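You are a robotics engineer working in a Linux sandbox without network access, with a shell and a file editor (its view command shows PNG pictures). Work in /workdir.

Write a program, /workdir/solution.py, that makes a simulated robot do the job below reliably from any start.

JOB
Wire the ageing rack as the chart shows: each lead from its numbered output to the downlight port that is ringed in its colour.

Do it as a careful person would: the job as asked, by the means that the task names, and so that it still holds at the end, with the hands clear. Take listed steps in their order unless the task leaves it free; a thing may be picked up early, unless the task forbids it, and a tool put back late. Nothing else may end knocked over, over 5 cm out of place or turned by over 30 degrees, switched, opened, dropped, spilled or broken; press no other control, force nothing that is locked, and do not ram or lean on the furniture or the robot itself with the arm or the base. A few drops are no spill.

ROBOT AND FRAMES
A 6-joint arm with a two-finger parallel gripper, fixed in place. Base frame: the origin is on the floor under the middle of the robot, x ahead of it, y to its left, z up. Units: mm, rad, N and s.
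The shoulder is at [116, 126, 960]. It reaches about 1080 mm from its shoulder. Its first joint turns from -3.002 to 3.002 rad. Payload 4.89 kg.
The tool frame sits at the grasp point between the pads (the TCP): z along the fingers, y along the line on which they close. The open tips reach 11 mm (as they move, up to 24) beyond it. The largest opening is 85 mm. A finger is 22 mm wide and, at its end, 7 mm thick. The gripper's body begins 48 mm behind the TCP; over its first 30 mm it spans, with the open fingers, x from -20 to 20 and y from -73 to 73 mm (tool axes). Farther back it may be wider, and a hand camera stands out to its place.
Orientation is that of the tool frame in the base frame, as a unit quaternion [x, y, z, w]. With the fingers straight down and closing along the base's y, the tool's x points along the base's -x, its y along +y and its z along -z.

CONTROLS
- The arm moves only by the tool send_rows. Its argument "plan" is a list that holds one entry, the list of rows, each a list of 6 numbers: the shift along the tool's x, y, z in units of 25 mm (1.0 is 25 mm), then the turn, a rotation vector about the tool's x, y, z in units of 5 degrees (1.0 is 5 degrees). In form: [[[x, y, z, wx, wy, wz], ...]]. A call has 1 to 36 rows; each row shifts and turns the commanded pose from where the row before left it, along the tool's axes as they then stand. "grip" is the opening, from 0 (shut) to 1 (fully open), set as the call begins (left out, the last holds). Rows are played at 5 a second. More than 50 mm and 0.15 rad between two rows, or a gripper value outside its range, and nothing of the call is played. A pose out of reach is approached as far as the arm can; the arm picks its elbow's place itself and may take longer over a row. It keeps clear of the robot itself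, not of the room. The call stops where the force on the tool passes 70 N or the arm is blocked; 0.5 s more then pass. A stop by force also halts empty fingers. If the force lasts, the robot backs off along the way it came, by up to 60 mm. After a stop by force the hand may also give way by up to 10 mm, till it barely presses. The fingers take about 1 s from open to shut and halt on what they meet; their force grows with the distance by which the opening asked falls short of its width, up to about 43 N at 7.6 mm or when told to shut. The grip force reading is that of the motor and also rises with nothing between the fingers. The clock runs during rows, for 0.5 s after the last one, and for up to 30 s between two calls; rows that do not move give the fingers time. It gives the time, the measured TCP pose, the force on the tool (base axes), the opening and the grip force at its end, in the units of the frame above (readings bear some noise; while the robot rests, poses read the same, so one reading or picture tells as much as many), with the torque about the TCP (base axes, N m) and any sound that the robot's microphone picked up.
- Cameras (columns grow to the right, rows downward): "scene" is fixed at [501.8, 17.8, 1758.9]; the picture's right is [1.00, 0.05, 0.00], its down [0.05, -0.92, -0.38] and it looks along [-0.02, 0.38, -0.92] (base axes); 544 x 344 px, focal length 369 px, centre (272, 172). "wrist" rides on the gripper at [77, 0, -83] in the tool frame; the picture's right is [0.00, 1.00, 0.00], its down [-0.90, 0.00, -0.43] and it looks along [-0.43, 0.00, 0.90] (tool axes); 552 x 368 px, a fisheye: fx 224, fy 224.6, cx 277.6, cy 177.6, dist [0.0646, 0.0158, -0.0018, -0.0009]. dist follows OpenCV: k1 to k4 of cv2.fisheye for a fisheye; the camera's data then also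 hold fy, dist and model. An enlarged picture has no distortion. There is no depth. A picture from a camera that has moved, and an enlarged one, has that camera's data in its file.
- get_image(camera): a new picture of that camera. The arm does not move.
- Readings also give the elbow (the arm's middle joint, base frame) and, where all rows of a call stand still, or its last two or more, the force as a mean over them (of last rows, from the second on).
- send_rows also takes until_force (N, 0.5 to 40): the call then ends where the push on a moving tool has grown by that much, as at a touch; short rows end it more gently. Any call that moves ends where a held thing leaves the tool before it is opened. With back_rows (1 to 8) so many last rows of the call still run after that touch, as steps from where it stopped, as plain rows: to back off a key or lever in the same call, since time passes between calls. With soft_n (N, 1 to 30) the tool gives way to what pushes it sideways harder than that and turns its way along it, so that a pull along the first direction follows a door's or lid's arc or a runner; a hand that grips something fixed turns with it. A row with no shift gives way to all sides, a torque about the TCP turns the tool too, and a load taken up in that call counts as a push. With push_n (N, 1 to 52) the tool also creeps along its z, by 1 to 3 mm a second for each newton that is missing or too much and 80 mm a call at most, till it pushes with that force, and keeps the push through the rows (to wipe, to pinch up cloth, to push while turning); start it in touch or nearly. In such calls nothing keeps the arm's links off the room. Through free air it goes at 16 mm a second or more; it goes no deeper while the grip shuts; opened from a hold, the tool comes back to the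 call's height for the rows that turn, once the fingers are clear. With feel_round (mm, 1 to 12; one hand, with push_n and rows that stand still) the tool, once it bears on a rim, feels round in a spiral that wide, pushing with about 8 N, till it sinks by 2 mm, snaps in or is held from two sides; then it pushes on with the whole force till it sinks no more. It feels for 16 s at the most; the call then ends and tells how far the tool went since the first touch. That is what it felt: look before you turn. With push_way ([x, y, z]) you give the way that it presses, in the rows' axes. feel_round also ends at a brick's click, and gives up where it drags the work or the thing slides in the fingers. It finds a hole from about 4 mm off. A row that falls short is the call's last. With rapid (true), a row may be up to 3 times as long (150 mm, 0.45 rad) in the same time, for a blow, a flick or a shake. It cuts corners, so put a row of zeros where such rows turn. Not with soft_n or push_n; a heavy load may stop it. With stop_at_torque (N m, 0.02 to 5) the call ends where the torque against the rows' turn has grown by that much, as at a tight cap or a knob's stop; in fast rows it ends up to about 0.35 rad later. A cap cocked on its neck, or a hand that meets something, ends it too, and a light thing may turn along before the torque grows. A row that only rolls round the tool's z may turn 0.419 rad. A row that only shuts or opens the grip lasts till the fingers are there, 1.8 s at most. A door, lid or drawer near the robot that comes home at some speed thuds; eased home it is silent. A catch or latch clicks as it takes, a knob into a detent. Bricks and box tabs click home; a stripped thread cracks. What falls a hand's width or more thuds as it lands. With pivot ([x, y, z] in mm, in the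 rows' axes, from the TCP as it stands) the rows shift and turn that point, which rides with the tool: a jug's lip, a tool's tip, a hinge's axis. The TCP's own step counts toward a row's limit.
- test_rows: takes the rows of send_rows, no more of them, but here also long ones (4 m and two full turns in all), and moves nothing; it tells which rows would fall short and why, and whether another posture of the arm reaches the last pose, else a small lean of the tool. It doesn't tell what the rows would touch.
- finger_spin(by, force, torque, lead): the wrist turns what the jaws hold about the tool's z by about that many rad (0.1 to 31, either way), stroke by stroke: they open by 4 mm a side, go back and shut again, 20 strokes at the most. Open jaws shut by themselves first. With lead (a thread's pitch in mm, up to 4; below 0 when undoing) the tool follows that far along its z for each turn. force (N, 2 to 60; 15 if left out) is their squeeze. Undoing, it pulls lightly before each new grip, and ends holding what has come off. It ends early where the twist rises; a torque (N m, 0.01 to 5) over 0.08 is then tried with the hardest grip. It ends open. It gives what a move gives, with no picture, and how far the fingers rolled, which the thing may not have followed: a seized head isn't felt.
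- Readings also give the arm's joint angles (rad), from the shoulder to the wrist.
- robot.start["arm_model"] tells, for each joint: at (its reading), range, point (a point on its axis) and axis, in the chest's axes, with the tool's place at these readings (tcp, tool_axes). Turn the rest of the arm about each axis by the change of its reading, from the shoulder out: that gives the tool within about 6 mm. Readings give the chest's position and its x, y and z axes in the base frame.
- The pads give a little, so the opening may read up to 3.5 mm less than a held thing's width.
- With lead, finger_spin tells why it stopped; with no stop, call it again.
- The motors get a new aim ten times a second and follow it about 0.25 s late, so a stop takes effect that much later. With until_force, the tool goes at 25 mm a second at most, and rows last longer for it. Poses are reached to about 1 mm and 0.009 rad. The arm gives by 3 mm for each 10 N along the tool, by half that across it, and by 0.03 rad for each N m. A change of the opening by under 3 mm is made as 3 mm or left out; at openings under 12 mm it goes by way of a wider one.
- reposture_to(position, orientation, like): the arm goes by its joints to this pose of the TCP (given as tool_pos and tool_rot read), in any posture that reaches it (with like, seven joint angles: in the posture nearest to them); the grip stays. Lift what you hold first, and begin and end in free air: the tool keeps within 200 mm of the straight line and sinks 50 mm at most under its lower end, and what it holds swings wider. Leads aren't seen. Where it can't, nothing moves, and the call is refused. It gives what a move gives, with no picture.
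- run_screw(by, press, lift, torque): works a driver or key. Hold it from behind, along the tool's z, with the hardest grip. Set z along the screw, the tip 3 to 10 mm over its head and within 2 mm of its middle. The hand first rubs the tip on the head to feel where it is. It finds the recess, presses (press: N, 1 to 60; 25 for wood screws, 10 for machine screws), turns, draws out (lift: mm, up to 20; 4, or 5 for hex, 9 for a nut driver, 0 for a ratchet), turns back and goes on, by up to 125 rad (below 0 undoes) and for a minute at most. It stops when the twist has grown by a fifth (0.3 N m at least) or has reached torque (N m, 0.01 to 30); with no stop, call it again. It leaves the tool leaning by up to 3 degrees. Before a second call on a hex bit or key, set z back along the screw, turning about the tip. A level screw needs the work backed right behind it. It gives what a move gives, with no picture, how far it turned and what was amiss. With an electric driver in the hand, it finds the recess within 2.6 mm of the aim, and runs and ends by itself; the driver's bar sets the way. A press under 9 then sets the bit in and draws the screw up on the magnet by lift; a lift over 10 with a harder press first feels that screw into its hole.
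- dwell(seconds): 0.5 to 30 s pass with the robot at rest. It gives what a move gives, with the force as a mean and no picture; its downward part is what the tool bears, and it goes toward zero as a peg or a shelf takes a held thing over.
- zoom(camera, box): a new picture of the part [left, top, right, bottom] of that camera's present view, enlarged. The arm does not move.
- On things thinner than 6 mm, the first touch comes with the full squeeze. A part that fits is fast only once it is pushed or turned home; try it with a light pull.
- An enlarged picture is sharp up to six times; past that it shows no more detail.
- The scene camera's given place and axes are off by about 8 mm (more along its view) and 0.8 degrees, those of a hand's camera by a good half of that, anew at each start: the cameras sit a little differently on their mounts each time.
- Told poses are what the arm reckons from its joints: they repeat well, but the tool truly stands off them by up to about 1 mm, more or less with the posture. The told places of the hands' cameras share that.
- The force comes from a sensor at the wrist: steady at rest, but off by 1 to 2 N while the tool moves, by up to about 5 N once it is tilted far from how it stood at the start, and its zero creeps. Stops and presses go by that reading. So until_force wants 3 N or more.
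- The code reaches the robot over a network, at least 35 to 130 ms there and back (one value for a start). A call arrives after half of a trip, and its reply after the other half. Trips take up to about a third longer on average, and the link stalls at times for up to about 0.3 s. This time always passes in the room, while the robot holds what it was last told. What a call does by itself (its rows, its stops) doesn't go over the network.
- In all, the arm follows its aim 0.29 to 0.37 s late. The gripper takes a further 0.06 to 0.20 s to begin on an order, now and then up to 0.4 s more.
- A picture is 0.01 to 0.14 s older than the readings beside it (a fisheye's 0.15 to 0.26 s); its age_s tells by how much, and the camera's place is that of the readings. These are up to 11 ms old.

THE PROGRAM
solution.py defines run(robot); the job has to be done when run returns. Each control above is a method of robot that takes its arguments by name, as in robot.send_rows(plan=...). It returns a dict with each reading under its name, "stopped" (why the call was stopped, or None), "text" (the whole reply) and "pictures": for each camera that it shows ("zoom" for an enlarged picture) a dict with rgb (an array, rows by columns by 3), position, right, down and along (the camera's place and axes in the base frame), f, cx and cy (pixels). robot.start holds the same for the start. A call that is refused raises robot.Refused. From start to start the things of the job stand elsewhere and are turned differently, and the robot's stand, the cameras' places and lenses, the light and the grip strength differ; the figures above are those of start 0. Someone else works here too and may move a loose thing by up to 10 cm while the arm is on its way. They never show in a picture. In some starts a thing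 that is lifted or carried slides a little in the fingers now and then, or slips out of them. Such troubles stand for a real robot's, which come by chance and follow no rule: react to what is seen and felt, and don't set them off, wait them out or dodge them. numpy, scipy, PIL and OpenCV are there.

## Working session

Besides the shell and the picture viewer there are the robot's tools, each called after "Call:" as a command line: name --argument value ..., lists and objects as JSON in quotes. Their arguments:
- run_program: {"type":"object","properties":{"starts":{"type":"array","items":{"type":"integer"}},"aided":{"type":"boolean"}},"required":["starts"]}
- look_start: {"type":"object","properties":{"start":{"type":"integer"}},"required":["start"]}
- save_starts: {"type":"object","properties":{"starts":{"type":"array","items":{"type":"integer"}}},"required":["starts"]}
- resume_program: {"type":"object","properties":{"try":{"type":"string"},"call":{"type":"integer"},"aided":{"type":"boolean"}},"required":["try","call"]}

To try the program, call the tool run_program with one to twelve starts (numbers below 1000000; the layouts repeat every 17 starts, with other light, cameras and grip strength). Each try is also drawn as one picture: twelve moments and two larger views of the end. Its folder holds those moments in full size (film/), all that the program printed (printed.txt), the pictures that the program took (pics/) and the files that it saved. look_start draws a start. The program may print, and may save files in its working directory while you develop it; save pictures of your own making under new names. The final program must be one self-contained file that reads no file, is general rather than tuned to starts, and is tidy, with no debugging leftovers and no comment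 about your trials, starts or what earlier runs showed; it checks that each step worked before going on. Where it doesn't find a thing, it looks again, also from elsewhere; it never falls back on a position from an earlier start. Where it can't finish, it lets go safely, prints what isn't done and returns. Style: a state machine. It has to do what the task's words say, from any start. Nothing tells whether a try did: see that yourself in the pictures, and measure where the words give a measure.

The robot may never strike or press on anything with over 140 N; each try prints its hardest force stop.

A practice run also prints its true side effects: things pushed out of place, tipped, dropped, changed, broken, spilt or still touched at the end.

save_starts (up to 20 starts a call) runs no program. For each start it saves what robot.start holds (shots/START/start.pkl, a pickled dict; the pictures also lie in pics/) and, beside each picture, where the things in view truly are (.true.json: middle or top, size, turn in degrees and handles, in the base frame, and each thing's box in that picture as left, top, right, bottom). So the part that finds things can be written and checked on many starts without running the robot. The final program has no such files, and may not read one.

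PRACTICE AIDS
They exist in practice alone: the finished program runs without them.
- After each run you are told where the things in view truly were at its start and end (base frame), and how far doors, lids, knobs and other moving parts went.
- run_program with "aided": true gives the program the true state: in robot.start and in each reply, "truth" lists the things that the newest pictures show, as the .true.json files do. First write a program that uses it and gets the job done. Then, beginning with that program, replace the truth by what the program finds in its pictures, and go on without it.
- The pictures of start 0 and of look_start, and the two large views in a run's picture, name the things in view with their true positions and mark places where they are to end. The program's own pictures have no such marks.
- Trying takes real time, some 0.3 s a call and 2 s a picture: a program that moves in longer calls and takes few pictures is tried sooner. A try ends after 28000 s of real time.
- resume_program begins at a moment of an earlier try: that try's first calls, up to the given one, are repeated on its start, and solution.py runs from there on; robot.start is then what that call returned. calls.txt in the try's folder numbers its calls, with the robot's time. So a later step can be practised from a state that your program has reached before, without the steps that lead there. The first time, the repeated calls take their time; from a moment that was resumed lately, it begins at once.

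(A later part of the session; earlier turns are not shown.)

```bash
cd /workdir && wc -l src/*.py dbg.py && cat src/10_base.py src/20_camera.py
```

```text
  218 src/10_base.py
  150 src/20_camera.py
  121 src/30_rack.py
  301 src/40_sight.py
  109 src/50_plan.py
  508 src/60_job.py
   76 dbg.py
 1483 total
"""Wire the ageing rack as its chart shows.

The program finds the rack, calibrates the hand camera on the rack's sockets, reads the chart and
the ring colours, and then plugs in one lead after the other.  A plug is taken with the hand
leaning over its cord, so that the hand leans the other way when the plug stands upright.

Units are mm, rad and N.  Once the rack is found, everything is reckoned in the rack's frame: the
origin is on the bench under the middle output, x points to the back, y to the left and z up.
"""
import itertools
from collections import Counter, defaultdict
from dataclasses import dataclass, field
from functools import cached_property

import cv2
import numpy as np
from scipy import ndimage
from scipy.optimize import least_squares
from scipy.spatial.transform import Rotation

DEG = np.pi / 180
BACK, LEFT, UP = np.eye(3)

# The rack: outputs 1 to 7 on the supply, then the downlight ports.
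SOCKETS = np.array([(0, y, 55) for y in range(108, -109, -36)]
                   + [(0, y, 35) for y in (385, 315, 245, 175, -175, -245, -315)], float)
OUTPUTS, PORTS = range(7), range(7, 14)
HOLE_RADIUS, RING_RADIUS, PRINT_HEIGHT = 3.3, 19.7, 0.4
RACK_BOXES = np.array([((-25, -132, 0), (85, 132, 55)),
                       ((-25, 140, 0), (93, 420, 35)), ((26, 143, 0), (93, 417, 52)),
                       ((-25, -350, 0), (93, -140, 35)), ((26, -347, 0), (93, -143, 52))], float)
CHART_BOXES = np.array([((x, -300, 0), (350, 300, z)) for x, z in ((100, 80), (150, 160), (200, 240))], float)
BENCH = np.array([(-334, -590), (90, 590)], float)

# A plug, measured along its axis from the middle of its body.
BODY_HALF, PIN_LENGTH, PLUG_WIDTH = 13.0, 10.0, 12.0
TIP = BODY_HALF + PIN_LENGTH

HUES = {"red": 0, "orange": 24, "yellow": 50, "green": 135, "blue": 222, "purple": 272}
COLOURS = list(HUES) + ["black"]
BLACK, BARE = COLOURS.index("black"), -1


class Trouble(Exception):
    """A step did not work out; the state machine decides how to go on."""


# ---------------------------------------------------------------- geometry

def unit(v):
    return np.asarray(v, float) / np.linalg.norm(v)


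def turn(vector):
    return Rotation.from_rotvec(vector).as_matrix()


def turn_between(a, b):
    """Rotation vector from attitude a to attitude b, in a's axes."""
    return Rotation.from_matrix(a.T @ b).as_rotvec()


def wrap(angle):
    return (angle + np.pi) % (2 * np.pi) - np.pi


def level(heading):
    return np.array([np.cos(heading), np.sin(heading), 0.0])


def heading_of(v):
    return np.arctan2(v[1], v[0])


def attitude(heading, lean):
    """The hand pointing down, its camera away from the heading and its fingers leaning toward it."""
    return turn(heading * UP) @ turn(-lean * LEFT) @ np.diag([-1.0, 1.0, -1.0])


def grid(*axes):
    return np.stack(np.meshgrid(*axes, indexing="ij"), -1).astype(float)


def box_distance(points, boxes):
    """Signed distance from each point to the nearest of the boxes, given as (low, high)."""
    beyond = np.maximum(boxes[:, 0] - points[:, None], points[:, None] - boxes[:, 1])
    return (np.linalg.norm(np.maximum(beyond, 0), axis=2) + np.minimum(beyond.max(2), 0)).min(1)


@dataclass
class Pose:
    p: np.ndarray = field(default_factory=lambda: np.zeros(3))
    R: np.ndarray = field(default_factory=lambda: np.eye(3))

    def __matmul__(self, other):
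        return Pose(self.p + self.R @ other.p, self.R @ other.R)

    def __call__(self, points):
        return np.asarray(points, float) @ self.R.T + self.p

    def inverse(self):
        return Pose(-self.R.T @ self.p, self.R.T)

    def shifted(self, by):
        return Pose(self.p + by, self.R)

    @property
    def axis(self):
        return self.R[:, 2]


def small_move(numbers):
    return Pose(np.array(numbers[:3], float), turn(numbers[3:6]))


# ---------------------------------------------------------------- the arm

class Arm:
    """Moves the hand and knows which poses the arm reaches with its elbow up."""

    def __init__(self, robot):
        self.robot, self.reading = robot, robot.start
        self.frame = Pose()
        model = robot.start["arm_model"]
        point, axis = np.array(model["point"]), np.array(model["axis"])
        self.root = point[0] + robot.start["chest position"]
        self.offset = (point[5] - point[0]) @ axis[1]
        self.upper = np.linalg.norm(np.cross(point[3] - point[1], axis[1]))
        self.fore = np.linalg.norm(np.cross(point[4] - point[3], axis[1]))
        self.link = abs((point[6] - point[5]) @ axis[5])
        self.hand = (np.array(model["tcp"]) - point[5]) @ axis[6]
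        self.roll_limit = model["range"][6][1] - 0.025

    @property
    def pose(self):
        rotation = Rotation.from_quat(self.reading["tool_rot"]).as_matrix()
        return self.frame.inverse() @ Pose(np.array(self.reading["tool_pos"]), rotation)

    @property
    def force(self):
        return self.frame.R.T @ np.array(self.reading.get("mean force", self.reading["wrist_force"]))

    @property
    def width(self):
        return self.reading["width"]

    def wrist(self, position, axis):
        """The wrist's centre, the direction of its link and the normal of the arm's plane."""
        centre = position - self.hand * axis
        out = centre - self.frame.inverse()(self.root)
        swing = heading_of(out) - np.arcsin(min(1.0, self.offset / np.hypot(*out[:2])))
        side = level(swing + np.pi / 2)
        return centre, unit(np.cross(axis, side)), side

    def roll(self, pose):
        link = self.wrist(pose.p, pose.axis)[1]
        return np.arctan2(link @ pose.R[:, 1], -link @ pose.R[:, 0])

    def rolled(self, position, axis, roll):
        x = turn(roll * axis) @ -self.wrist(position, axis)[1]
        return Pose(position, np.c_[x, np.cross(axis, x), axis])

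    def reaches(self, pose):
        centre, link, side = self.wrist(pose.p, pose.axis)
        span = centre - self.link * link - self.offset * side - self.frame.inverse()(self.root)
        return (230 < np.linalg.norm(span) < self.upper + self.fore - 12
                and abs(pose.axis @ side) < 0.93 and abs(self.roll(pose)) < self.roll_limit)

    def within_reach(self, pose):
        """The pose, shifted toward the shoulder or away from it as far as need be."""
        out = (pose.p - self.frame.inverse()(self.root)) * (1, 1, 0)
        step = unit(out) * (-10 if np.linalg.norm(out) > 500 else 10)
        for _ in range(40):
            if self.reaches(pose):
                return pose
            pose = pose.shifted(step)
        raise Trouble("the arm does not reach the place")

    def path(self, start, goal, step):
        """Poses on the straight way to the goal; the last joint never passes its stop."""
        first, last = self.roll(start), self.roll(goal)
        count = max(1, int(np.ceil(np.linalg.norm(goal.p - start.p) / step)))
        while True:
            poses = [self.rolled(start.p + t * (goal.p - start.p),
                                 unit(start.axis + t * (goal.axis - start.axis)),
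                                 first + t * (last - first)) for t in np.linspace(0, 1, count + 1)]
            most = max(np.linalg.norm(turn_between(a.R, b.R)) for a, b in zip(poses, poses[1:]))
            if most < 0.135:
                return poses[1:]
            count = int(count * most / 0.135) + 1

    def send(self, rows, opening=None, **options):
        if opening is not None:
            options["grip"] = opening / 85
        self.reading = self.robot.send_rows(plan=[np.asarray(rows, float).tolist()], **options)
        return not self.reading["stopped"]

    def move(self, *goals, step=40, rest=0, opening=None, guard=None):
        """Go through the goals; False if a force ended the move early."""
        poses = [self.pose]
        for goal in goals:
            poses += self.path(poses[-1], goal, step)
        rows = [np.r_[a.R.T @ (b.p - a.p) / 25, turn_between(a.R, b.R) / (5 * DEG)]
                for a, b in zip(poses, poses[1:])] + [np.zeros(6)] * rest
        options = {"until_force": guard} if guard else {}
        return all(self.send(rows[i:i + 36], opening if i == 0 else None, **options)
                   for i in range(0, len(rows), 36))

    def nudge(self, shift, step=3, rest=0, **options):
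        """Shift the commanded pose, which under load is not the measured one."""
        count = max(1, int(np.ceil(np.linalg.norm(shift) / step)))
        row = np.r_[self.pose.R.T @ shift / (25 * count), 0, 0, 0]
        return self.send([row] * count + [np.zeros(6)] * rest, **options)

    def grip(self, opening):
        self.send(np.zeros((3, 6)), opening)


# ---------------------------------------------------------------- cameras

class View:
    """A picture with the pose of the camera that took it."""

    def __init__(self, picture):
        self.lens, self.rgb = picture, np.ascontiguousarray(picture["rgb"])
        axes = np.c_[picture["right"], picture["down"], picture["along"]]
        self.told = Pose(np.array(picture["position"], float), Rotation.from_matrix(axes).as_matrix())
        self.pose = self.told
        self.focal = np.array([picture["f"], picture.get("fy", picture["f"])])
        self.centre = np.array([picture["cx"], picture["cy"]])
        self.fisheye = picture.get("model") == "fisheye"
        self.hand, self.white = None, np.ones(3)

    @cached_property
    def labels(self):
        return colour_labels(self)

    def project(self, points):
        local = (np.asarray(points, float) - self.pose.p) @ self.pose.R
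        if not self.fisheye:
            return local[..., :2] / np.maximum(local[..., 2:], 1) * self.focal + self.centre
        radius = np.maximum(np.linalg.norm(local[..., :2], axis=-1, keepdims=True), 1e-9)
        angle = np.arctan2(radius, local[..., 2:])
        bent = angle * (1 + sum(k * angle ** (2 * i + 2) for i, k in enumerate(self.lens["dist"])))
        return local[..., :2] * bent / radius * self.focal + self.centre

    def rays(self, pixels):
        flat = (np.atleast_2d(pixels) - self.centre) / self.focal
        if self.fisheye:
            flat = cv2.fisheye.undistortPoints(flat[None], np.eye(3), np.array(self.lens["dist"]))[0]
        return np.c_[flat, np.ones(len(flat))] @ self.pose.R.T

    def on_level(self, pixels, height):
        rays = self.rays(pixels)
        return self.pose.p + rays * (height - self.pose.p[2]) / rays[:, 2:]

    def scale(self, point):
        """Pixels to the millimetre at a point."""
        return self.focal[0] / ((point - self.pose.p) @ self.pose.axis)

    def shows(self, points, margin=0):
        pixels = self.project(points)
        size = np.array(self.rgb.shape[1::-1])
        return ((pixels >= margin) & (pixels <= size - 1 - margin)).all(-1)

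    def sample(self, image, points, outside=0):
        """The values of an image of this view at the points."""
        pixels = np.clip(np.rint(self.project(points)), 0, np.array(image.shape[1::-1]) - 1).astype(int)
        values = image[pixels[..., 1], pixels[..., 0]]
        values[~self.shows(points)] = outside
        return values

    def warp(self, image, points):
        """An image of this view laid out over a two-dimensional grid of points."""
        return cv2.remap(image, self.project(points).astype(np.float32), None, cv2.INTER_LINEAR)


class Eye:
    """The hand camera."""

    def __init__(self, robot, arm):
        self.robot, self.arm = robot, arm
        self.wide = View(robot.start["pictures"]["wrist"])
        self.mounts = [arm.pose.inverse() @ self.wide.told]
        self.mount = self.mounts[0]
        self.error = Pose()
        self.white = np.ones(3)
        self.aside = np.zeros(3)

    def place(self, view):
        """Work out where camera and hand stood, by the present calibration."""
        told = self.arm.frame.inverse() @ view.told
        view.pose, view.hand = told @ self.error, told @ self.mount.inverse()
        return view

    def _take(self, picture):
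        view = View(picture)
        view.white = self.white
        self.mounts.append((self.arm.frame @ self.arm.pose).inverse() @ view.told)
        self.mount = Pose(np.mean([m.p for m in self.mounts], 0),
                          Rotation.from_matrix([m.R for m in self.mounts]).mean().as_matrix())
        return self.place(view)

    def whole(self):
        return self._take(self.robot.get_image(camera="wrist")["pictures"]["wrist"])

    def part(self, box):
        reply = self.robot.zoom(camera="wrist", box=[int(round(b)) for b in box])
        return self._take(reply["pictures"]["zoom"])

    def around(self, point, radius):
        """An enlarged picture of what lies within the radius of a point."""
        self.wide.pose = self.arm.pose @ self.mount @ self.error
        half = np.clip(self.wide.focal[0] * np.arctan2(radius, np.linalg.norm(point - self.wide.pose.p)),
                       40, 150)
        middle = np.clip(self.wide.project(point), half, np.array(self.wide.rgb.shape[1::-1]) - half)
        return self.part(np.r_[middle - half, middle + half])

    def hand_for(self, camera, heading=0.0, lean=0.0):
        """The hand's pose that has the camera at a place; after a setback it stands a little aside."""
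        rotation = attitude(heading, lean)
        return Pose(camera + self.aside - rotation @ (self.mount @ self.error).p, rotation)

    def go(self, camera, heading=0.0, lean=0.0, opening=None):
        pose = self.arm.within_reach(self.hand_for(camera, heading, lean))
        if not self.arm.move(pose, rest=2, opening=opening):
            raise Trouble("the arm was stopped on its way to look")

    def views_of(self, plug):
        """Pictures of a plug from one side after the other, for as long as more are asked for."""
        sides = sorted((plug(75 * LEFT), plug(-75 * LEFT)), key=lambda p: abs(p - self.arm.pose.p)[1])
        for lean, side in itertools.product(np.array([-10, 15, -25]) * DEG, sides):
            camera = side + 280 * (UP - np.tan(lean + 10 * DEG) * BACK)
            if self.arm.reaches(self.hand_for(camera, 0, lean)):
                self.go(camera, 0, lean)
                yield self.around(plug.p, 62)


def hue_classes(rgb, white, saturation=0.42, chroma=16):
    """The index in COLOURS of each strongly coloured pixel, else BARE."""
    balanced = (rgb / white).astype(np.float32)
    hue, share, value = np.moveaxis(cv2.cvtColor(balanced, cv2.COLOR_RGB2HSV), -1, 0)
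    off = np.abs((hue[..., None] - list(HUES.values()) + 180) % 360 - 180)
    strong = (share > saturation) & (share * value > chroma) & (off.min(-1) < 24)
    return np.where(strong, off.argmin(-1), BARE).astype(np.int8)


def disc(diameter):
    size = max(1, int(round(diameter))) | 1
    return cv2.getStructuringElement(cv2.MORPH_ELLIPSE, (size, size))


def morph(mask, operation, diameter):
    return cv2.morphologyEx(mask.astype(np.uint8), operation, disc(diameter)) > 0


def blobs(mask, least):
    """The pixels (column, row) of each connected part of a mask that has at least so many."""
    count, parts, stats, _ = cv2.connectedComponentsWithStats(mask.astype(np.uint8))
    return [np.argwhere(parts == i)[:, ::-1] for i in range(1, count) if stats[i, 4] >= least]


def spread(points):
    """The middle of a cloud, its main direction, and its deviations along and across that."""
    variance, axes = np.linalg.eigh(np.cov(points.T))
    return points.mean(0), axes[:, -1], np.sqrt(variance[-1]), np.sqrt(max(variance[-2], 1e-9))
```

```bash
cd /workdir && cat src/60_job.py | head -520
```

```text
# ---------------------------------------------------------------- the job

TRAVEL_HEIGHT, HANGING_HEIGHT, CLEAR_HEIGHT = 230.0, 375.0, 510.0
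CHORD, MOST_STRETCH = 260.0, 305.0
AIM_OFFSETS = (0, 0, 2.5, -2.5, 5, -5)
MOST_SETBACKS, MOST_EFFORTS = 60, 18


class Job:
    """The state machine: each state is a method that returns the next state."""

    def __init__(self, robot):
        self.robot, self.arm = robot, Arm(robot)
        self.eye = Eye(robot, self.arm)
        self.filled, self.doubtful = set(), set()
        self.planner = Planner(self.arm, self.filled)
        self.ports, self.wiring = {}, {}
        self.bench, self.close_ups = None, []
        self.colour = self.plug = self.grasp = self.held = None
        self.socket = self.heading = None
        self.tangled = False
        self.setbacks = self.misses = 0
        self.efforts, self.presses, self.tried = Counter(), Counter(), defaultdict(list)

    def run(self):
        state = self.find_rack
        while state:
            try:
                state = state()
            except (Trouble, self.robot.Refused, ValueError, cv2.error) as trouble:
                print(f"{state.__name__}: {trouble}")
                state = self.after_trouble(state)
        self.report()

    def after_trouble(self, state):
        self.setbacks += 1
        self.eye.aside = 20 * level(2.4 * self.setbacks)
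        if state == self.finish:
            return None
        if self.setbacks > (MOST_SETBACKS if self.wiring else 8):
            return self.finish
        return self.recover if self.wiring else self.find_rack

    def report(self):
        if not self.wiring:
            print("Not done: the rack or its chart was not made out, so no lead is plugged in.")
        for colour, (output, port) in self.wiring.items():
            for socket, name in ((output, f"output {output + 1}"), (port, "its port")):
                if socket not in self.filled - self.doubtful:
                    print(f"Not done: the {COLOURS[colour]} lead is not home in {name}.")

    def sockets_of(self, colour, filled):
        return [socket for socket in self.wiring[colour] if (socket in self.filled) == filled]

    # ------------------------------------------------------------ moves

    def go(self, *goals, **options):
        if not self.arm.move(*goals, **options):
            raise Trouble(f"a move ended early ({self.arm.reading['stopped']})")

    def rise(self, height=TRAVEL_HEIGHT, **options):
        pose = self.arm.pose
        if pose.p[2] < height - 5:
            self.go(pose.shifted((height - pose.p[2]) * UP), **options)

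    def travel(self, goal, **options):
        ends = [pose.shifted(max(0, TRAVEL_HEIGHT - pose.p[2]) * UP) for pose in (self.arm.pose, goal)]
        self.go(*ends, goal, **options)

    def standing(self, tip):
        """The hand with the plug upright at a place, turned as at the socket as far as the wrist allows."""
        hand = upright(self.held, np.asarray(tip, float), self.heading)
        sense = np.sign(self.arm.roll(upright(self.held, SOCKETS[self.socket], self.heading)))
        roll = min(sense * self.arm.roll(hand) % (2 * np.pi), self.arm.roll_limit)
        return self.arm.rolled(hand.p, hand.axis, sense * roll)

    def face_socket(self):
        sense = np.sign(self.arm.roll(self.arm.pose))
        self.heading = self.planner.facing(self.held, self.socket, sense, -sense)
        if self.heading is None or slant_of(self.held) < 38 * DEG:
            raise Trouble("the plug sits badly in the fingers")

    def depth(self):
        """How far the held plug's pin is below the top of the socket."""
        return SOCKETS[self.socket, 2] - (self.arm.pose @ self.held)(TIP * UP)[2]

    def measure_hold(self):
        """See how the plug now sits in the fingers."""
        if self.arm.width < 10:
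            raise Trouble("the plug has slipped from the fingers")
        view = self.eye.around(self.arm.pose(self.held.p), 28)
        rolled = Pose(R=turn(np.pi / 4 * (self.arm.width > 13) * UP))
        fits = []
        for across, tilt in itertools.product((0, 4, -4), (0, 0.2, -0.2)):
            guess = view.hand @ self.held @ small_move((across, 0, 0, 0, tilt, 0)) @ rolled
            plug, (share,) = fit_plug([view], self.colour, guess, (2, 0.5, 1, 0.01, 0.1, 0.15))
            fits.append((share + 0.15 * (not fits), plug))
            if fits[-1][0] > 0.85:
                break
        share, plug = max(fits, key=lambda fit: fit[0])
        if share > 0.45:
            self.held = squared_up(view.hand.inverse() @ plug)
        self.face_socket()

    def close_on_grasp(self):
        self.go(self.grasp.shifted(14 * UP), step=12)
        if not self.arm.move(self.grasp, step=2.5, guard=6):
            self.arm.nudge(1.5 * UP)
        self.arm.grip(0)
        self.held = squared_up(self.arm.pose.inverse() @ self.plug)
        if self.arm.width < EMPTY:
            raise Trouble("the fingers shut on nothing")

    def take_plug(self):
        """Check from just above that the plug is still there, then go down and shut the fingers on it."""
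        self.travel(self.grasp.shifted(35 * UP), opening=OPENING, rest=2)
        view = self.eye.around(self.plug.p, 30)
        plug, (share,) = fit_plug([view], self.colour, self.plug, (0.3, 2, 0.3, 0.03, 0.02, 0.2))
        if share < 0.35:
            raise Trouble("the plug is not where it was")
        self.grasp, self.plug = self.grasp.shifted(plug.p - self.plug.p), plug
        self.close_on_grasp()

    def put_down(self):
        """Lay what the hand holds on the bench, at the place of the grasp, and open the fingers."""
        if self.held and self.grasp and self.arm.width > EMPTY:
            if np.linalg.norm((self.arm.pose.p - self.grasp.p)[:2]) > 10:
                self.rise(140, step=15)
                self.go(self.grasp.shifted(110 * UP), step=20)
            if self.arm.pose.p[2] > self.grasp.p[2] + 25:
                self.go(self.grasp.shifted(20 * UP), step=15)
            self.arm.move(self.grasp.shifted(UP), step=3, guard=5)
        self.arm.grip(OPENING + 4)
        self.held = None

    def press(self):
        """Push straight down until the plug snaps, stops or gives way; tells whether it is home."""
        zero, stroke, snapped, home = self.arm.force, 7.0, False, False
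        for _ in range(12):
            self.arm.nudge(-stroke * UP, step=1.8)
            depth, load = self.depth(), (self.arm.force - zero)[2]
            home = depth > 7.5 if snapped else (8.5 < depth < 11 and load > 45)
            snapped |= "snap" in self.arm.reading["text"]
            entered = depth > 1.5
            if home or load > (52 if entered else 11) or (depth > 11 and not snapped) or self.arm.width < EMPTY:
                break
            stroke = 4.5 if entered else 2.0
        for _ in range(4):
            load = (self.arm.force - zero)[2]
            if load > 4:
                self.arm.nudge(load / 2.2 * UP, step=5)
        if home:
            self.filled.add(self.socket)
            self.doubtful.discard(self.socket)
        return home

    def draw_out(self):
        zero = self.arm.force
        for _ in range(12):
            if self.depth() < -4 or (self.arm.force - zero)[2] < -50:
                break
            self.arm.nudge(5 * UP, step=2)
        if self.depth() > -4:
            self.filled.add(self.socket)
            self.release()
            raise Trouble("the plug does not come out of its socket")

    def reach_for_socket(self, hold, depth):
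        """Bring the open fingers to where they would have this hold on a plug so deep in the socket."""
        self.arm.grip(OPENING)
        self.held, self.grasp = hold, None
        self.face_socket()
        hand = self.standing(SOCKETS[self.socket] - depth * UP)
        if (np.linalg.norm(hand.p - self.arm.pose.p) > 50
                or abs(self.arm.roll(hand) - self.arm.roll(self.arm.pose)) > 1):
            self.travel(hand.shifted(-110 * hand.axis))
            self.go(hand.shifted(-30 * hand.axis), step=14)
        self.go(hand, step=4, guard=10, rest=2)

    # ------------------------------------------------------------ states: getting to know the rack

    def find_rack(self):
        """Find the rack with either camera, moving the arm out of the way if need be."""
        self.arm.frame = Pose()
        found = None
        for swing in (None, 0.0, 0.8, -0.8):
            if swing is not None:
                self.rise(self.arm.root[2] + 250)
                self.go(Pose(self.arm.root + 480 * level(swing) + 250 * UP, attitude(swing, 0)), rest=2)
            for camera in ("scene", "wrist"):
                found = found or find_rack(View(self.robot.get_image(camera=camera)["pictures"][camera]))
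            if found:
                self.arm.frame = found
                self.eye.go((-70, 0, 400), opening=85)
                closer = find_rack(self.eye.whole())
                self.arm.frame = found @ closer if closer else found
                return self.calibrate
        raise Trouble("the rack was not seen")

    def calibrate(self):
        """Measure the rack's place and the hand camera's, and read the colours of the rings."""
        views = []
        for camera, heading, lean, along, radius in (
                ((-70, 250, 290), 10, 0, 280, 135), ((-30, 70, 220), -70, 0, 0, 125), ((-110, 0, 200), 0, 25, 0, 125),
                ((-30, -70, 220), 70, 0, 0, 125), ((-70, -230, 270), -10, 0, -245, 110)):
            self.eye.go(camera, heading * DEG, lean * DEG)
            views.append(self.eye.around(np.array([-20, along, 45]), radius))
        calibrate(self.eye, views, 16)
        if calibrate(self.eye, views, 3) > 1.0:
            raise Trouble("the sockets do not fit the rack")
        top = grid([-14, 12], range(-120, 121, 4), [SOCKETS[0, 2]]).reshape(-1, 3)
        white = np.median(views[2].sample(views[2].rgb, top), 0)
        self.eye.white = white / white.mean()
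        self.ports = ring_colours(views, self.eye.white)
        return self.read_chart

    def read_chart(self):
        self.eye.go((-60, 0, 340), 0, 38 * DEG)
        outputs = read_chart(self.eye.around(np.array([230, 0, 110]), 220), self.eye.white)
        self.wiring = {colour: (output, self.ports[colour]) for colour, output in outputs.items()}
        return self.survey

    # ------------------------------------------------------------ states: finding and taking a plug

    def survey(self):
        self.colour = self.plug = None
        self.rise()
        if len(self.filled) == len(SOCKETS):
            return self.inspect
        views = []
        for y in np.array([300, 0, -300]) * (1 if self.arm.pose.p[1] > 0 else -1):
            self.eye.go((-210, y, 400), opening=85)
            views.append(self.eye.part([150, 20, 405, 220]))
        self.bench = Survey(views)
        return self.choose

    def choose(self):
        """Finish a begun lead once no loose one lies across it; else take a short one from the top."""
        leads = [colour for colour in self.wiring
                 if self.sockets_of(colour, filled=False) and self.efforts[colour] < MOST_EFFORTS]
        if not leads:
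            return self.inspect
        loose = [colour for colour in leads if not self.sockets_of(colour, filled=True)]
        covers = {colour: self.bench.covers(colour, loose) for colour in leads}
        plugs = {colour: self.bench.plugs(colour)[:1 + (colour in loose)] for colour in leads}
        urgent = set().union(*[covers[colour] or {colour} for colour in leads if colour not in loose])

        def cost(option):
            colour, plug = option
            span = np.ptp(SOCKETS[list(self.wiring[colour]), 1])
            return (span / 100 + 2.5 * bool(covers[colour]) - 20 * (colour in urgent) + self.efforts[colour]
                    + (self.awkwardness(colour, plug) if plug else 6))

        self.colour, self.plug = min([(colour, plug) for colour in leads for plug in plugs[colour] or [None]], key=cost)
        self.tangled = bool(covers[self.colour]) or len(plugs[self.colour]) < 2
        self.efforts[self.colour] += 1
        tried = self.tried[self.colour]
        tried.append(self.plug)
        if len(tried) > (3 if self.colour in loose else 5) or sum(plug is None for plug in tried) > 1:
            tried.clear()
            return self.lay_out if self.colour in loose else self.unplug
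        if not self.plug:
            raise Trouble(f"no loose {COLOURS[self.colour]} plug was seen")
        return self.locate

    def awkwardness(self, colour, plug):
        room = self.bench.room(colour, plug(np.outer((-12, -4, 4), UP))).min()
        failures = sum(np.linalg.norm(old.p - plug.p) < 15 for old in self.tried[colour] if old)
        return 2 * (room < 20) - min(room, 40) / 100 + 2 * (not self.planner.working_grasp(plug)) + 1.5 * failures

    def locate(self):
        """Measure the plug from two sides, and see whether there is room for the hand."""
        self.plug, self.close_ups = measure_plug(self.eye.views_of(self.plug), self.colour, self.plug)
        self.grasp = self.planner.working_grasp(self.plug)
        if not self.grasp or (len(self.tried[self.colour]) < 3 and self.hindrance(self.grasp)):
            return self.shift
        return self.pick

    def hindrance(self, hand):
        return max(0, in_the_way(self.close_ups, self.plug, hand) - 6)

    def pick(self):
        self.take_plug()
        if not 10.5 < self.arm.width < 14.5:
            raise Trouble("the fingers did not shut on the plug's body alone")
        self.go(self.arm.pose.shifted(90 * UP), step=15)
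        self.tried[self.colour].clear()
        self.misses = 0
        if self.sockets_of(self.colour, filled=True):
            return self.carry_second
        return self.pull_clear if self.tangled else self.carry_first

    # ------------------------------------------------------------ states: leads that lie awkwardly

    def shift(self):
        """Move a plug that cannot be taken for plugging in to a better place."""
        hands = [self.planner.plain_grasp(self.plug.shifted(along * self.plug.axis), depth)
                 for depth, alongs in ((4.5, (0, -8, 8)), (1.0, (0, -8, 8)), (4.5, (-16, -32))) for along in alongs]
        self.grasp = min(filter(None, hands), key=self.hindrance, default=None)
        if not self.grasp:
            raise Trouble("there is no room to take the plug")
        goal = self.better_place()
        self.take_plug()
        self.go(self.grasp.shifted(70 * UP), goal.shifted(70 * UP), step=15)
        self.grasp = goal
        self.put_down()
        return self.survey

    def better_place(self):
        """The hand that lays the plug on a free place where it can be taken, even if its cord springs back."""
        seated = SOCKETS[self.sockets_of(self.colour, filled=True)]
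        anchor = seated[0] if len(seated) else self.plug(-150 * UP)
        bend = np.clip(wrap(heading_of(self.plug.axis) - heading_of(self.plug.p - anchor)), -0.45, 0.45)
        places = grid(np.arange(-250, -79, 10), np.arange(-500, 501, 10), [PLUG_WIDTH / 2]).reshape(-1, 3)
        if len(seated):
            places = places[np.abs(np.linalg.norm(places - anchor, axis=1) - CHORD) < 20]
        cost = (np.abs(np.linalg.norm(places - self.plug.p, axis=1) - 55)
                - 8 * np.minimum(self.bench.room(self.colour, places), 45))
        for place in places[np.argsort(cost)[:300]]:
            heading = heading_of(place - anchor)
            swivel = turn((heading - heading_of(self.plug.axis)) * UP)
            goal = Pose(place + swivel @ (self.grasp.p - self.plug.p), swivel @ self.grasp.R)
            if (abs(self.arm.roll(goal) - self.arm.roll(self.grasp)) < np.pi and self.planner.allows(goal)
                    and all(self.planner.working_grasp(plug_pose(place - slack * level(heading), level(heading + off)))
                            for slack, off in ((30, bend), (30, 0), (0, 0)))):
                return goal
        raise Trouble("there is no better place for the plug")

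    def lay_out(self):
        """Neither plug of a loose lead can be had: lift it by its cord and lay it along a free stretch."""
        grasps = ((cord, self.planner.plain_grasp(cord, 2.0)) for cord in self.bench.cords(self.colour))
        self.plug, self.grasp = next(((cord, hand) for cord, hand in grasps if hand), (None, None))
        if not self.grasp:
            raise Trouble(f"no free piece of the {COLOURS[self.colour]} cord was seen")
        stretches = [np.linspace((-190, y + 120 * way, 0), (-190, y - 120 * way, 0), 9)
                     for y in range(-320, 321, 40) for way in [1 if self.plug.p[1] > y else -1]]
        stretch = max(stretches, key=lambda points: np.minimum(self.bench.room(self.colour, points), 70).mean()
                      - 0.01 * abs(points[0, 1] - self.plug.p[1]))
        self.travel(self.grasp.shifted(35 * UP), opening=36)
        self.close_on_grasp()
        self.rise(290, step=15)
        self.grasp = Pose(stretch[-1] + (FINGER_END + 4) * UP, attitude(0, 0))
        self.go(Pose(stretch[0] + 290 * UP, self.grasp.R), self.grasp.shifted(20 * UP), step=15)
        self.put_down()
        return self.survey

    def unplug(self):
        """A begun lead's loose end cannot be had: pull out its seated end, to begin the lead anew."""
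        (self.socket,) = self.sockets_of(self.colour, filled=True)
        self.reach_for_socket(USUAL_HOLD, PIN_LENGTH)
        self.arm.grip(0)
        if self.arm.width < 10:
            self.filled.discard(self.socket)
            return self.release
        self.draw_out()
        self.arm.nudge(30 * UP, step=3)
        if self.arm.width < 10 or self.depth() > -25:
            return self.release
        self.filled.discard(self.socket)
        self.grasp = self.planner.working_grasp(plug_pose((-130, SOCKETS[self.socket, 1], PLUG_WIDTH / 2), BACK))
        self.misses = 0
        self.rise(200, step=15)
        return self.pull_clear

    def pull_clear(self):
        """Draw the lead gently up and away until it hangs clear of all others."""
        pose = self.arm.pose
        high = Pose(np.array([-190, np.clip(pose.p[1], -300, 300), CLEAR_HEIGHT]), pose.R)
        self.go(self.arm.within_reach(self.arm.rolled(high.p, high.axis, np.clip(self.arm.roll(pose), -2.7, 2.7))),
                step=10, guard=12)
        return self.carry_first

    # ------------------------------------------------------------ states: carrying and plugging in

    def carry_first(self):
        """Lift the whole lead, and lay its other plug on a free place on the way to the socket."""
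        options = []
        angles, lengths = grid(np.arange(120, 171, 2.5), CHORD + np.array([-25, 0, 20])).reshape(-1, 2).T
        for (socket, other), sense in itertools.product(itertools.permutations(self.wiring[self.colour]), (1, -1)):
            heading = self.planner.facing(self.held, socket, sense)
            if heading is None:
                continue
            places = SOCKETS[socket] * (1, 1, 0) + lengths[:, None] * [level(sense * a * DEG) for a in angles]
            room = np.minimum(*[self.bench.room(self.colour, places + back * BACK) for back in (0, 40)])
            worth = (np.minimum(room, 60) - 0.5 * np.abs(angles - 131)
                     - 0.1 * np.abs(lengths - CHORD) - np.maximum(0, np.abs(places[:, 0] + 190) - 35)
                     + 8 * sense * np.sign(SOCKETS[other, 1] - SOCKETS[socket, 1])
                     - 60 * (self.planner.facing(USUAL_HOLD, other, -sense) is None))
            options.append((worth.max(), socket, sense, heading, places[worth.argmax()]))
        if not options:
            raise Trouble("the plug sits badly in the fingers")
        _, self.socket, sense, self.heading, place = max(options, key=lambda option: option[0])
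        self.rise(220, step=20)
        x, y, z = self.arm.pose.p
        over = place - 25 * sense * LEFT + HANGING_HEIGHT * UP
        self.go(self.standing((min(x, -90), y, max(z, HANGING_HEIGHT))), self.standing(over), step=20, rest=4)
        self.go(self.standing(over - 70 * UP), self.standing(SOCKETS[self.socket] + (-95, 0, 60)), step=15, rest=2)
        self.measure_hold()
        return self.aim

    def carry_second(self):
        """Lift the rest of the lead, and lay its slack behind the sockets on the way."""
        (self.socket,) = self.sockets_of(self.colour, filled=False)
        (anchor,) = SOCKETS[self.sockets_of(self.colour, filled=True)]
        place = SOCKETS[self.socket]

        def aloft(x):
            spare = MOST_STRETCH ** 2 - x ** 2 - (place[1] - anchor[1]) ** 2
            return self.standing((x, place[1], anchor[2] + np.sqrt(np.clip(spare, 80 ** 2, 220 ** 2))))

        self.face_socket()
        self.go(aloft(-130), step=20, rest=2)
        self.measure_hold()
        self.go(aloft(70), self.standing(place + (70, 0, 70)), self.standing(place + (-10, 0, 50)), step=15)
        return self.aim

    def aim(self):
        """Feel for the rack's top, then bring the pin over the socket, low enough to push cords away."""
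        if self.arm.width < 10:
            raise Trouble("the plug has slipped from the fingers")
        place = SOCKETS[self.socket]
        feeler = place + 12 * level(np.pi + 0.8 * np.sin(2.1 * self.misses))
        self.go(self.standing(feeler + 25 * UP), self.standing(feeler + 6 * UP), step=12, rest=2)
        if self.arm.nudge(-18 * UP, step=1.2, until_force=3):
            raise Trouble("the pin did not meet the rack")
        sight = (self.held(TIP * UP) - (self.eye.mount @ self.eye.error).p) * (1, 0, 1)
        self.held = self.held.shifted(-sight * (self.depth() - 0.4) / (sight @ self.held.axis))
        self.arm.nudge(3 * UP)
        sweep = [place + (16, 0, 1.5)] if self.misses else []
        offset = AIM_OFFSETS[self.misses] * level(self.heading)
        self.go(*[self.standing(tip) for tip in sweep + [place + offset + 1.5 * UP]], step=4, rest=3)
        return self.push

    def push(self):
        if self.press():
            return self.release
        return self.press_home if self.depth() > 7 else self.back_off

    def press_home(self):
        """Press on the shoulders of a plug that stands in its socket; so it cannot slide in the fingers."""
        self.reach_for_socket(SHOULDER_HOLD, -1.5)
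        self.arm.grip(7)
        if not self.press():
            if self.depth() > 11:
                self.filled.discard(self.socket)
            else:
                self.filled.add(self.socket)
                self.doubtful.add(self.socket)
        return self.release

    def back_off(self):
        """After a miss, draw the plug clear; the first time, look at it again."""
        self.draw_out()
        self.misses += 1
        if self.misses == len(AIM_OFFSETS):
            raise Trouble("the plug did not go home")
        place = SOCKETS[self.socket]
        if self.misses == 1:
            self.go(self.standing(place + 30 * UP), self.standing(place + (-95, 0, 60)), step=12, rest=2)
            self.measure_hold()
        return self.aim

    def release(self):
        self.arm.grip(OPENING)
        self.held = None
        pose = self.arm.pose
        self.go(pose.shifted(-25 * pose.axis), pose.shifted(-110 * pose.axis), step=14)
        return self.survey

    # ------------------------------------------------------------ states: checking and ending

    def inspect(self):
        """Look at each socket: its plug has to stand in it, right down.  What is not seen so is felt."""
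        unseen = set(self.filled)
        for aside, group in itertools.product((0, 70, -70), (range(7, 11), OUTPUTS, range(11, 14))):
            if not unseen & set(group):
                continue
            middle = SOCKETS[group].mean(0)
            self.eye.go(middle + (-190, aside, 110), 0, 45 * DEG, opening=85)
            view = self.eye.around(middle + 15 * UP, 140)
            for colour, ends in self.wiring.items():
                for socket in unseen & set(group) & set(ends):
                    proud = seated_height(view, colour, socket)
                    if proud is not None and proud < 2.2:
                        unseen.remove(socket)
        self.doubtful &= unseen
        for socket in unseen:
            if self.presses[socket] < 1 + (socket in self.doubtful):
                self.presses[socket] += 1
                self.doubtful.add(socket)
                self.socket = socket
                return self.press_home
        return self.finish

    def recover(self):
        self.put_down()
        return self.survey

    def finish(self):
        if self.wiring:
            self.put_down()
            self.rise()
            self.eye.go((-260, 0, 400))
        return None


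def run(robot):
    Job(robot).run()
```

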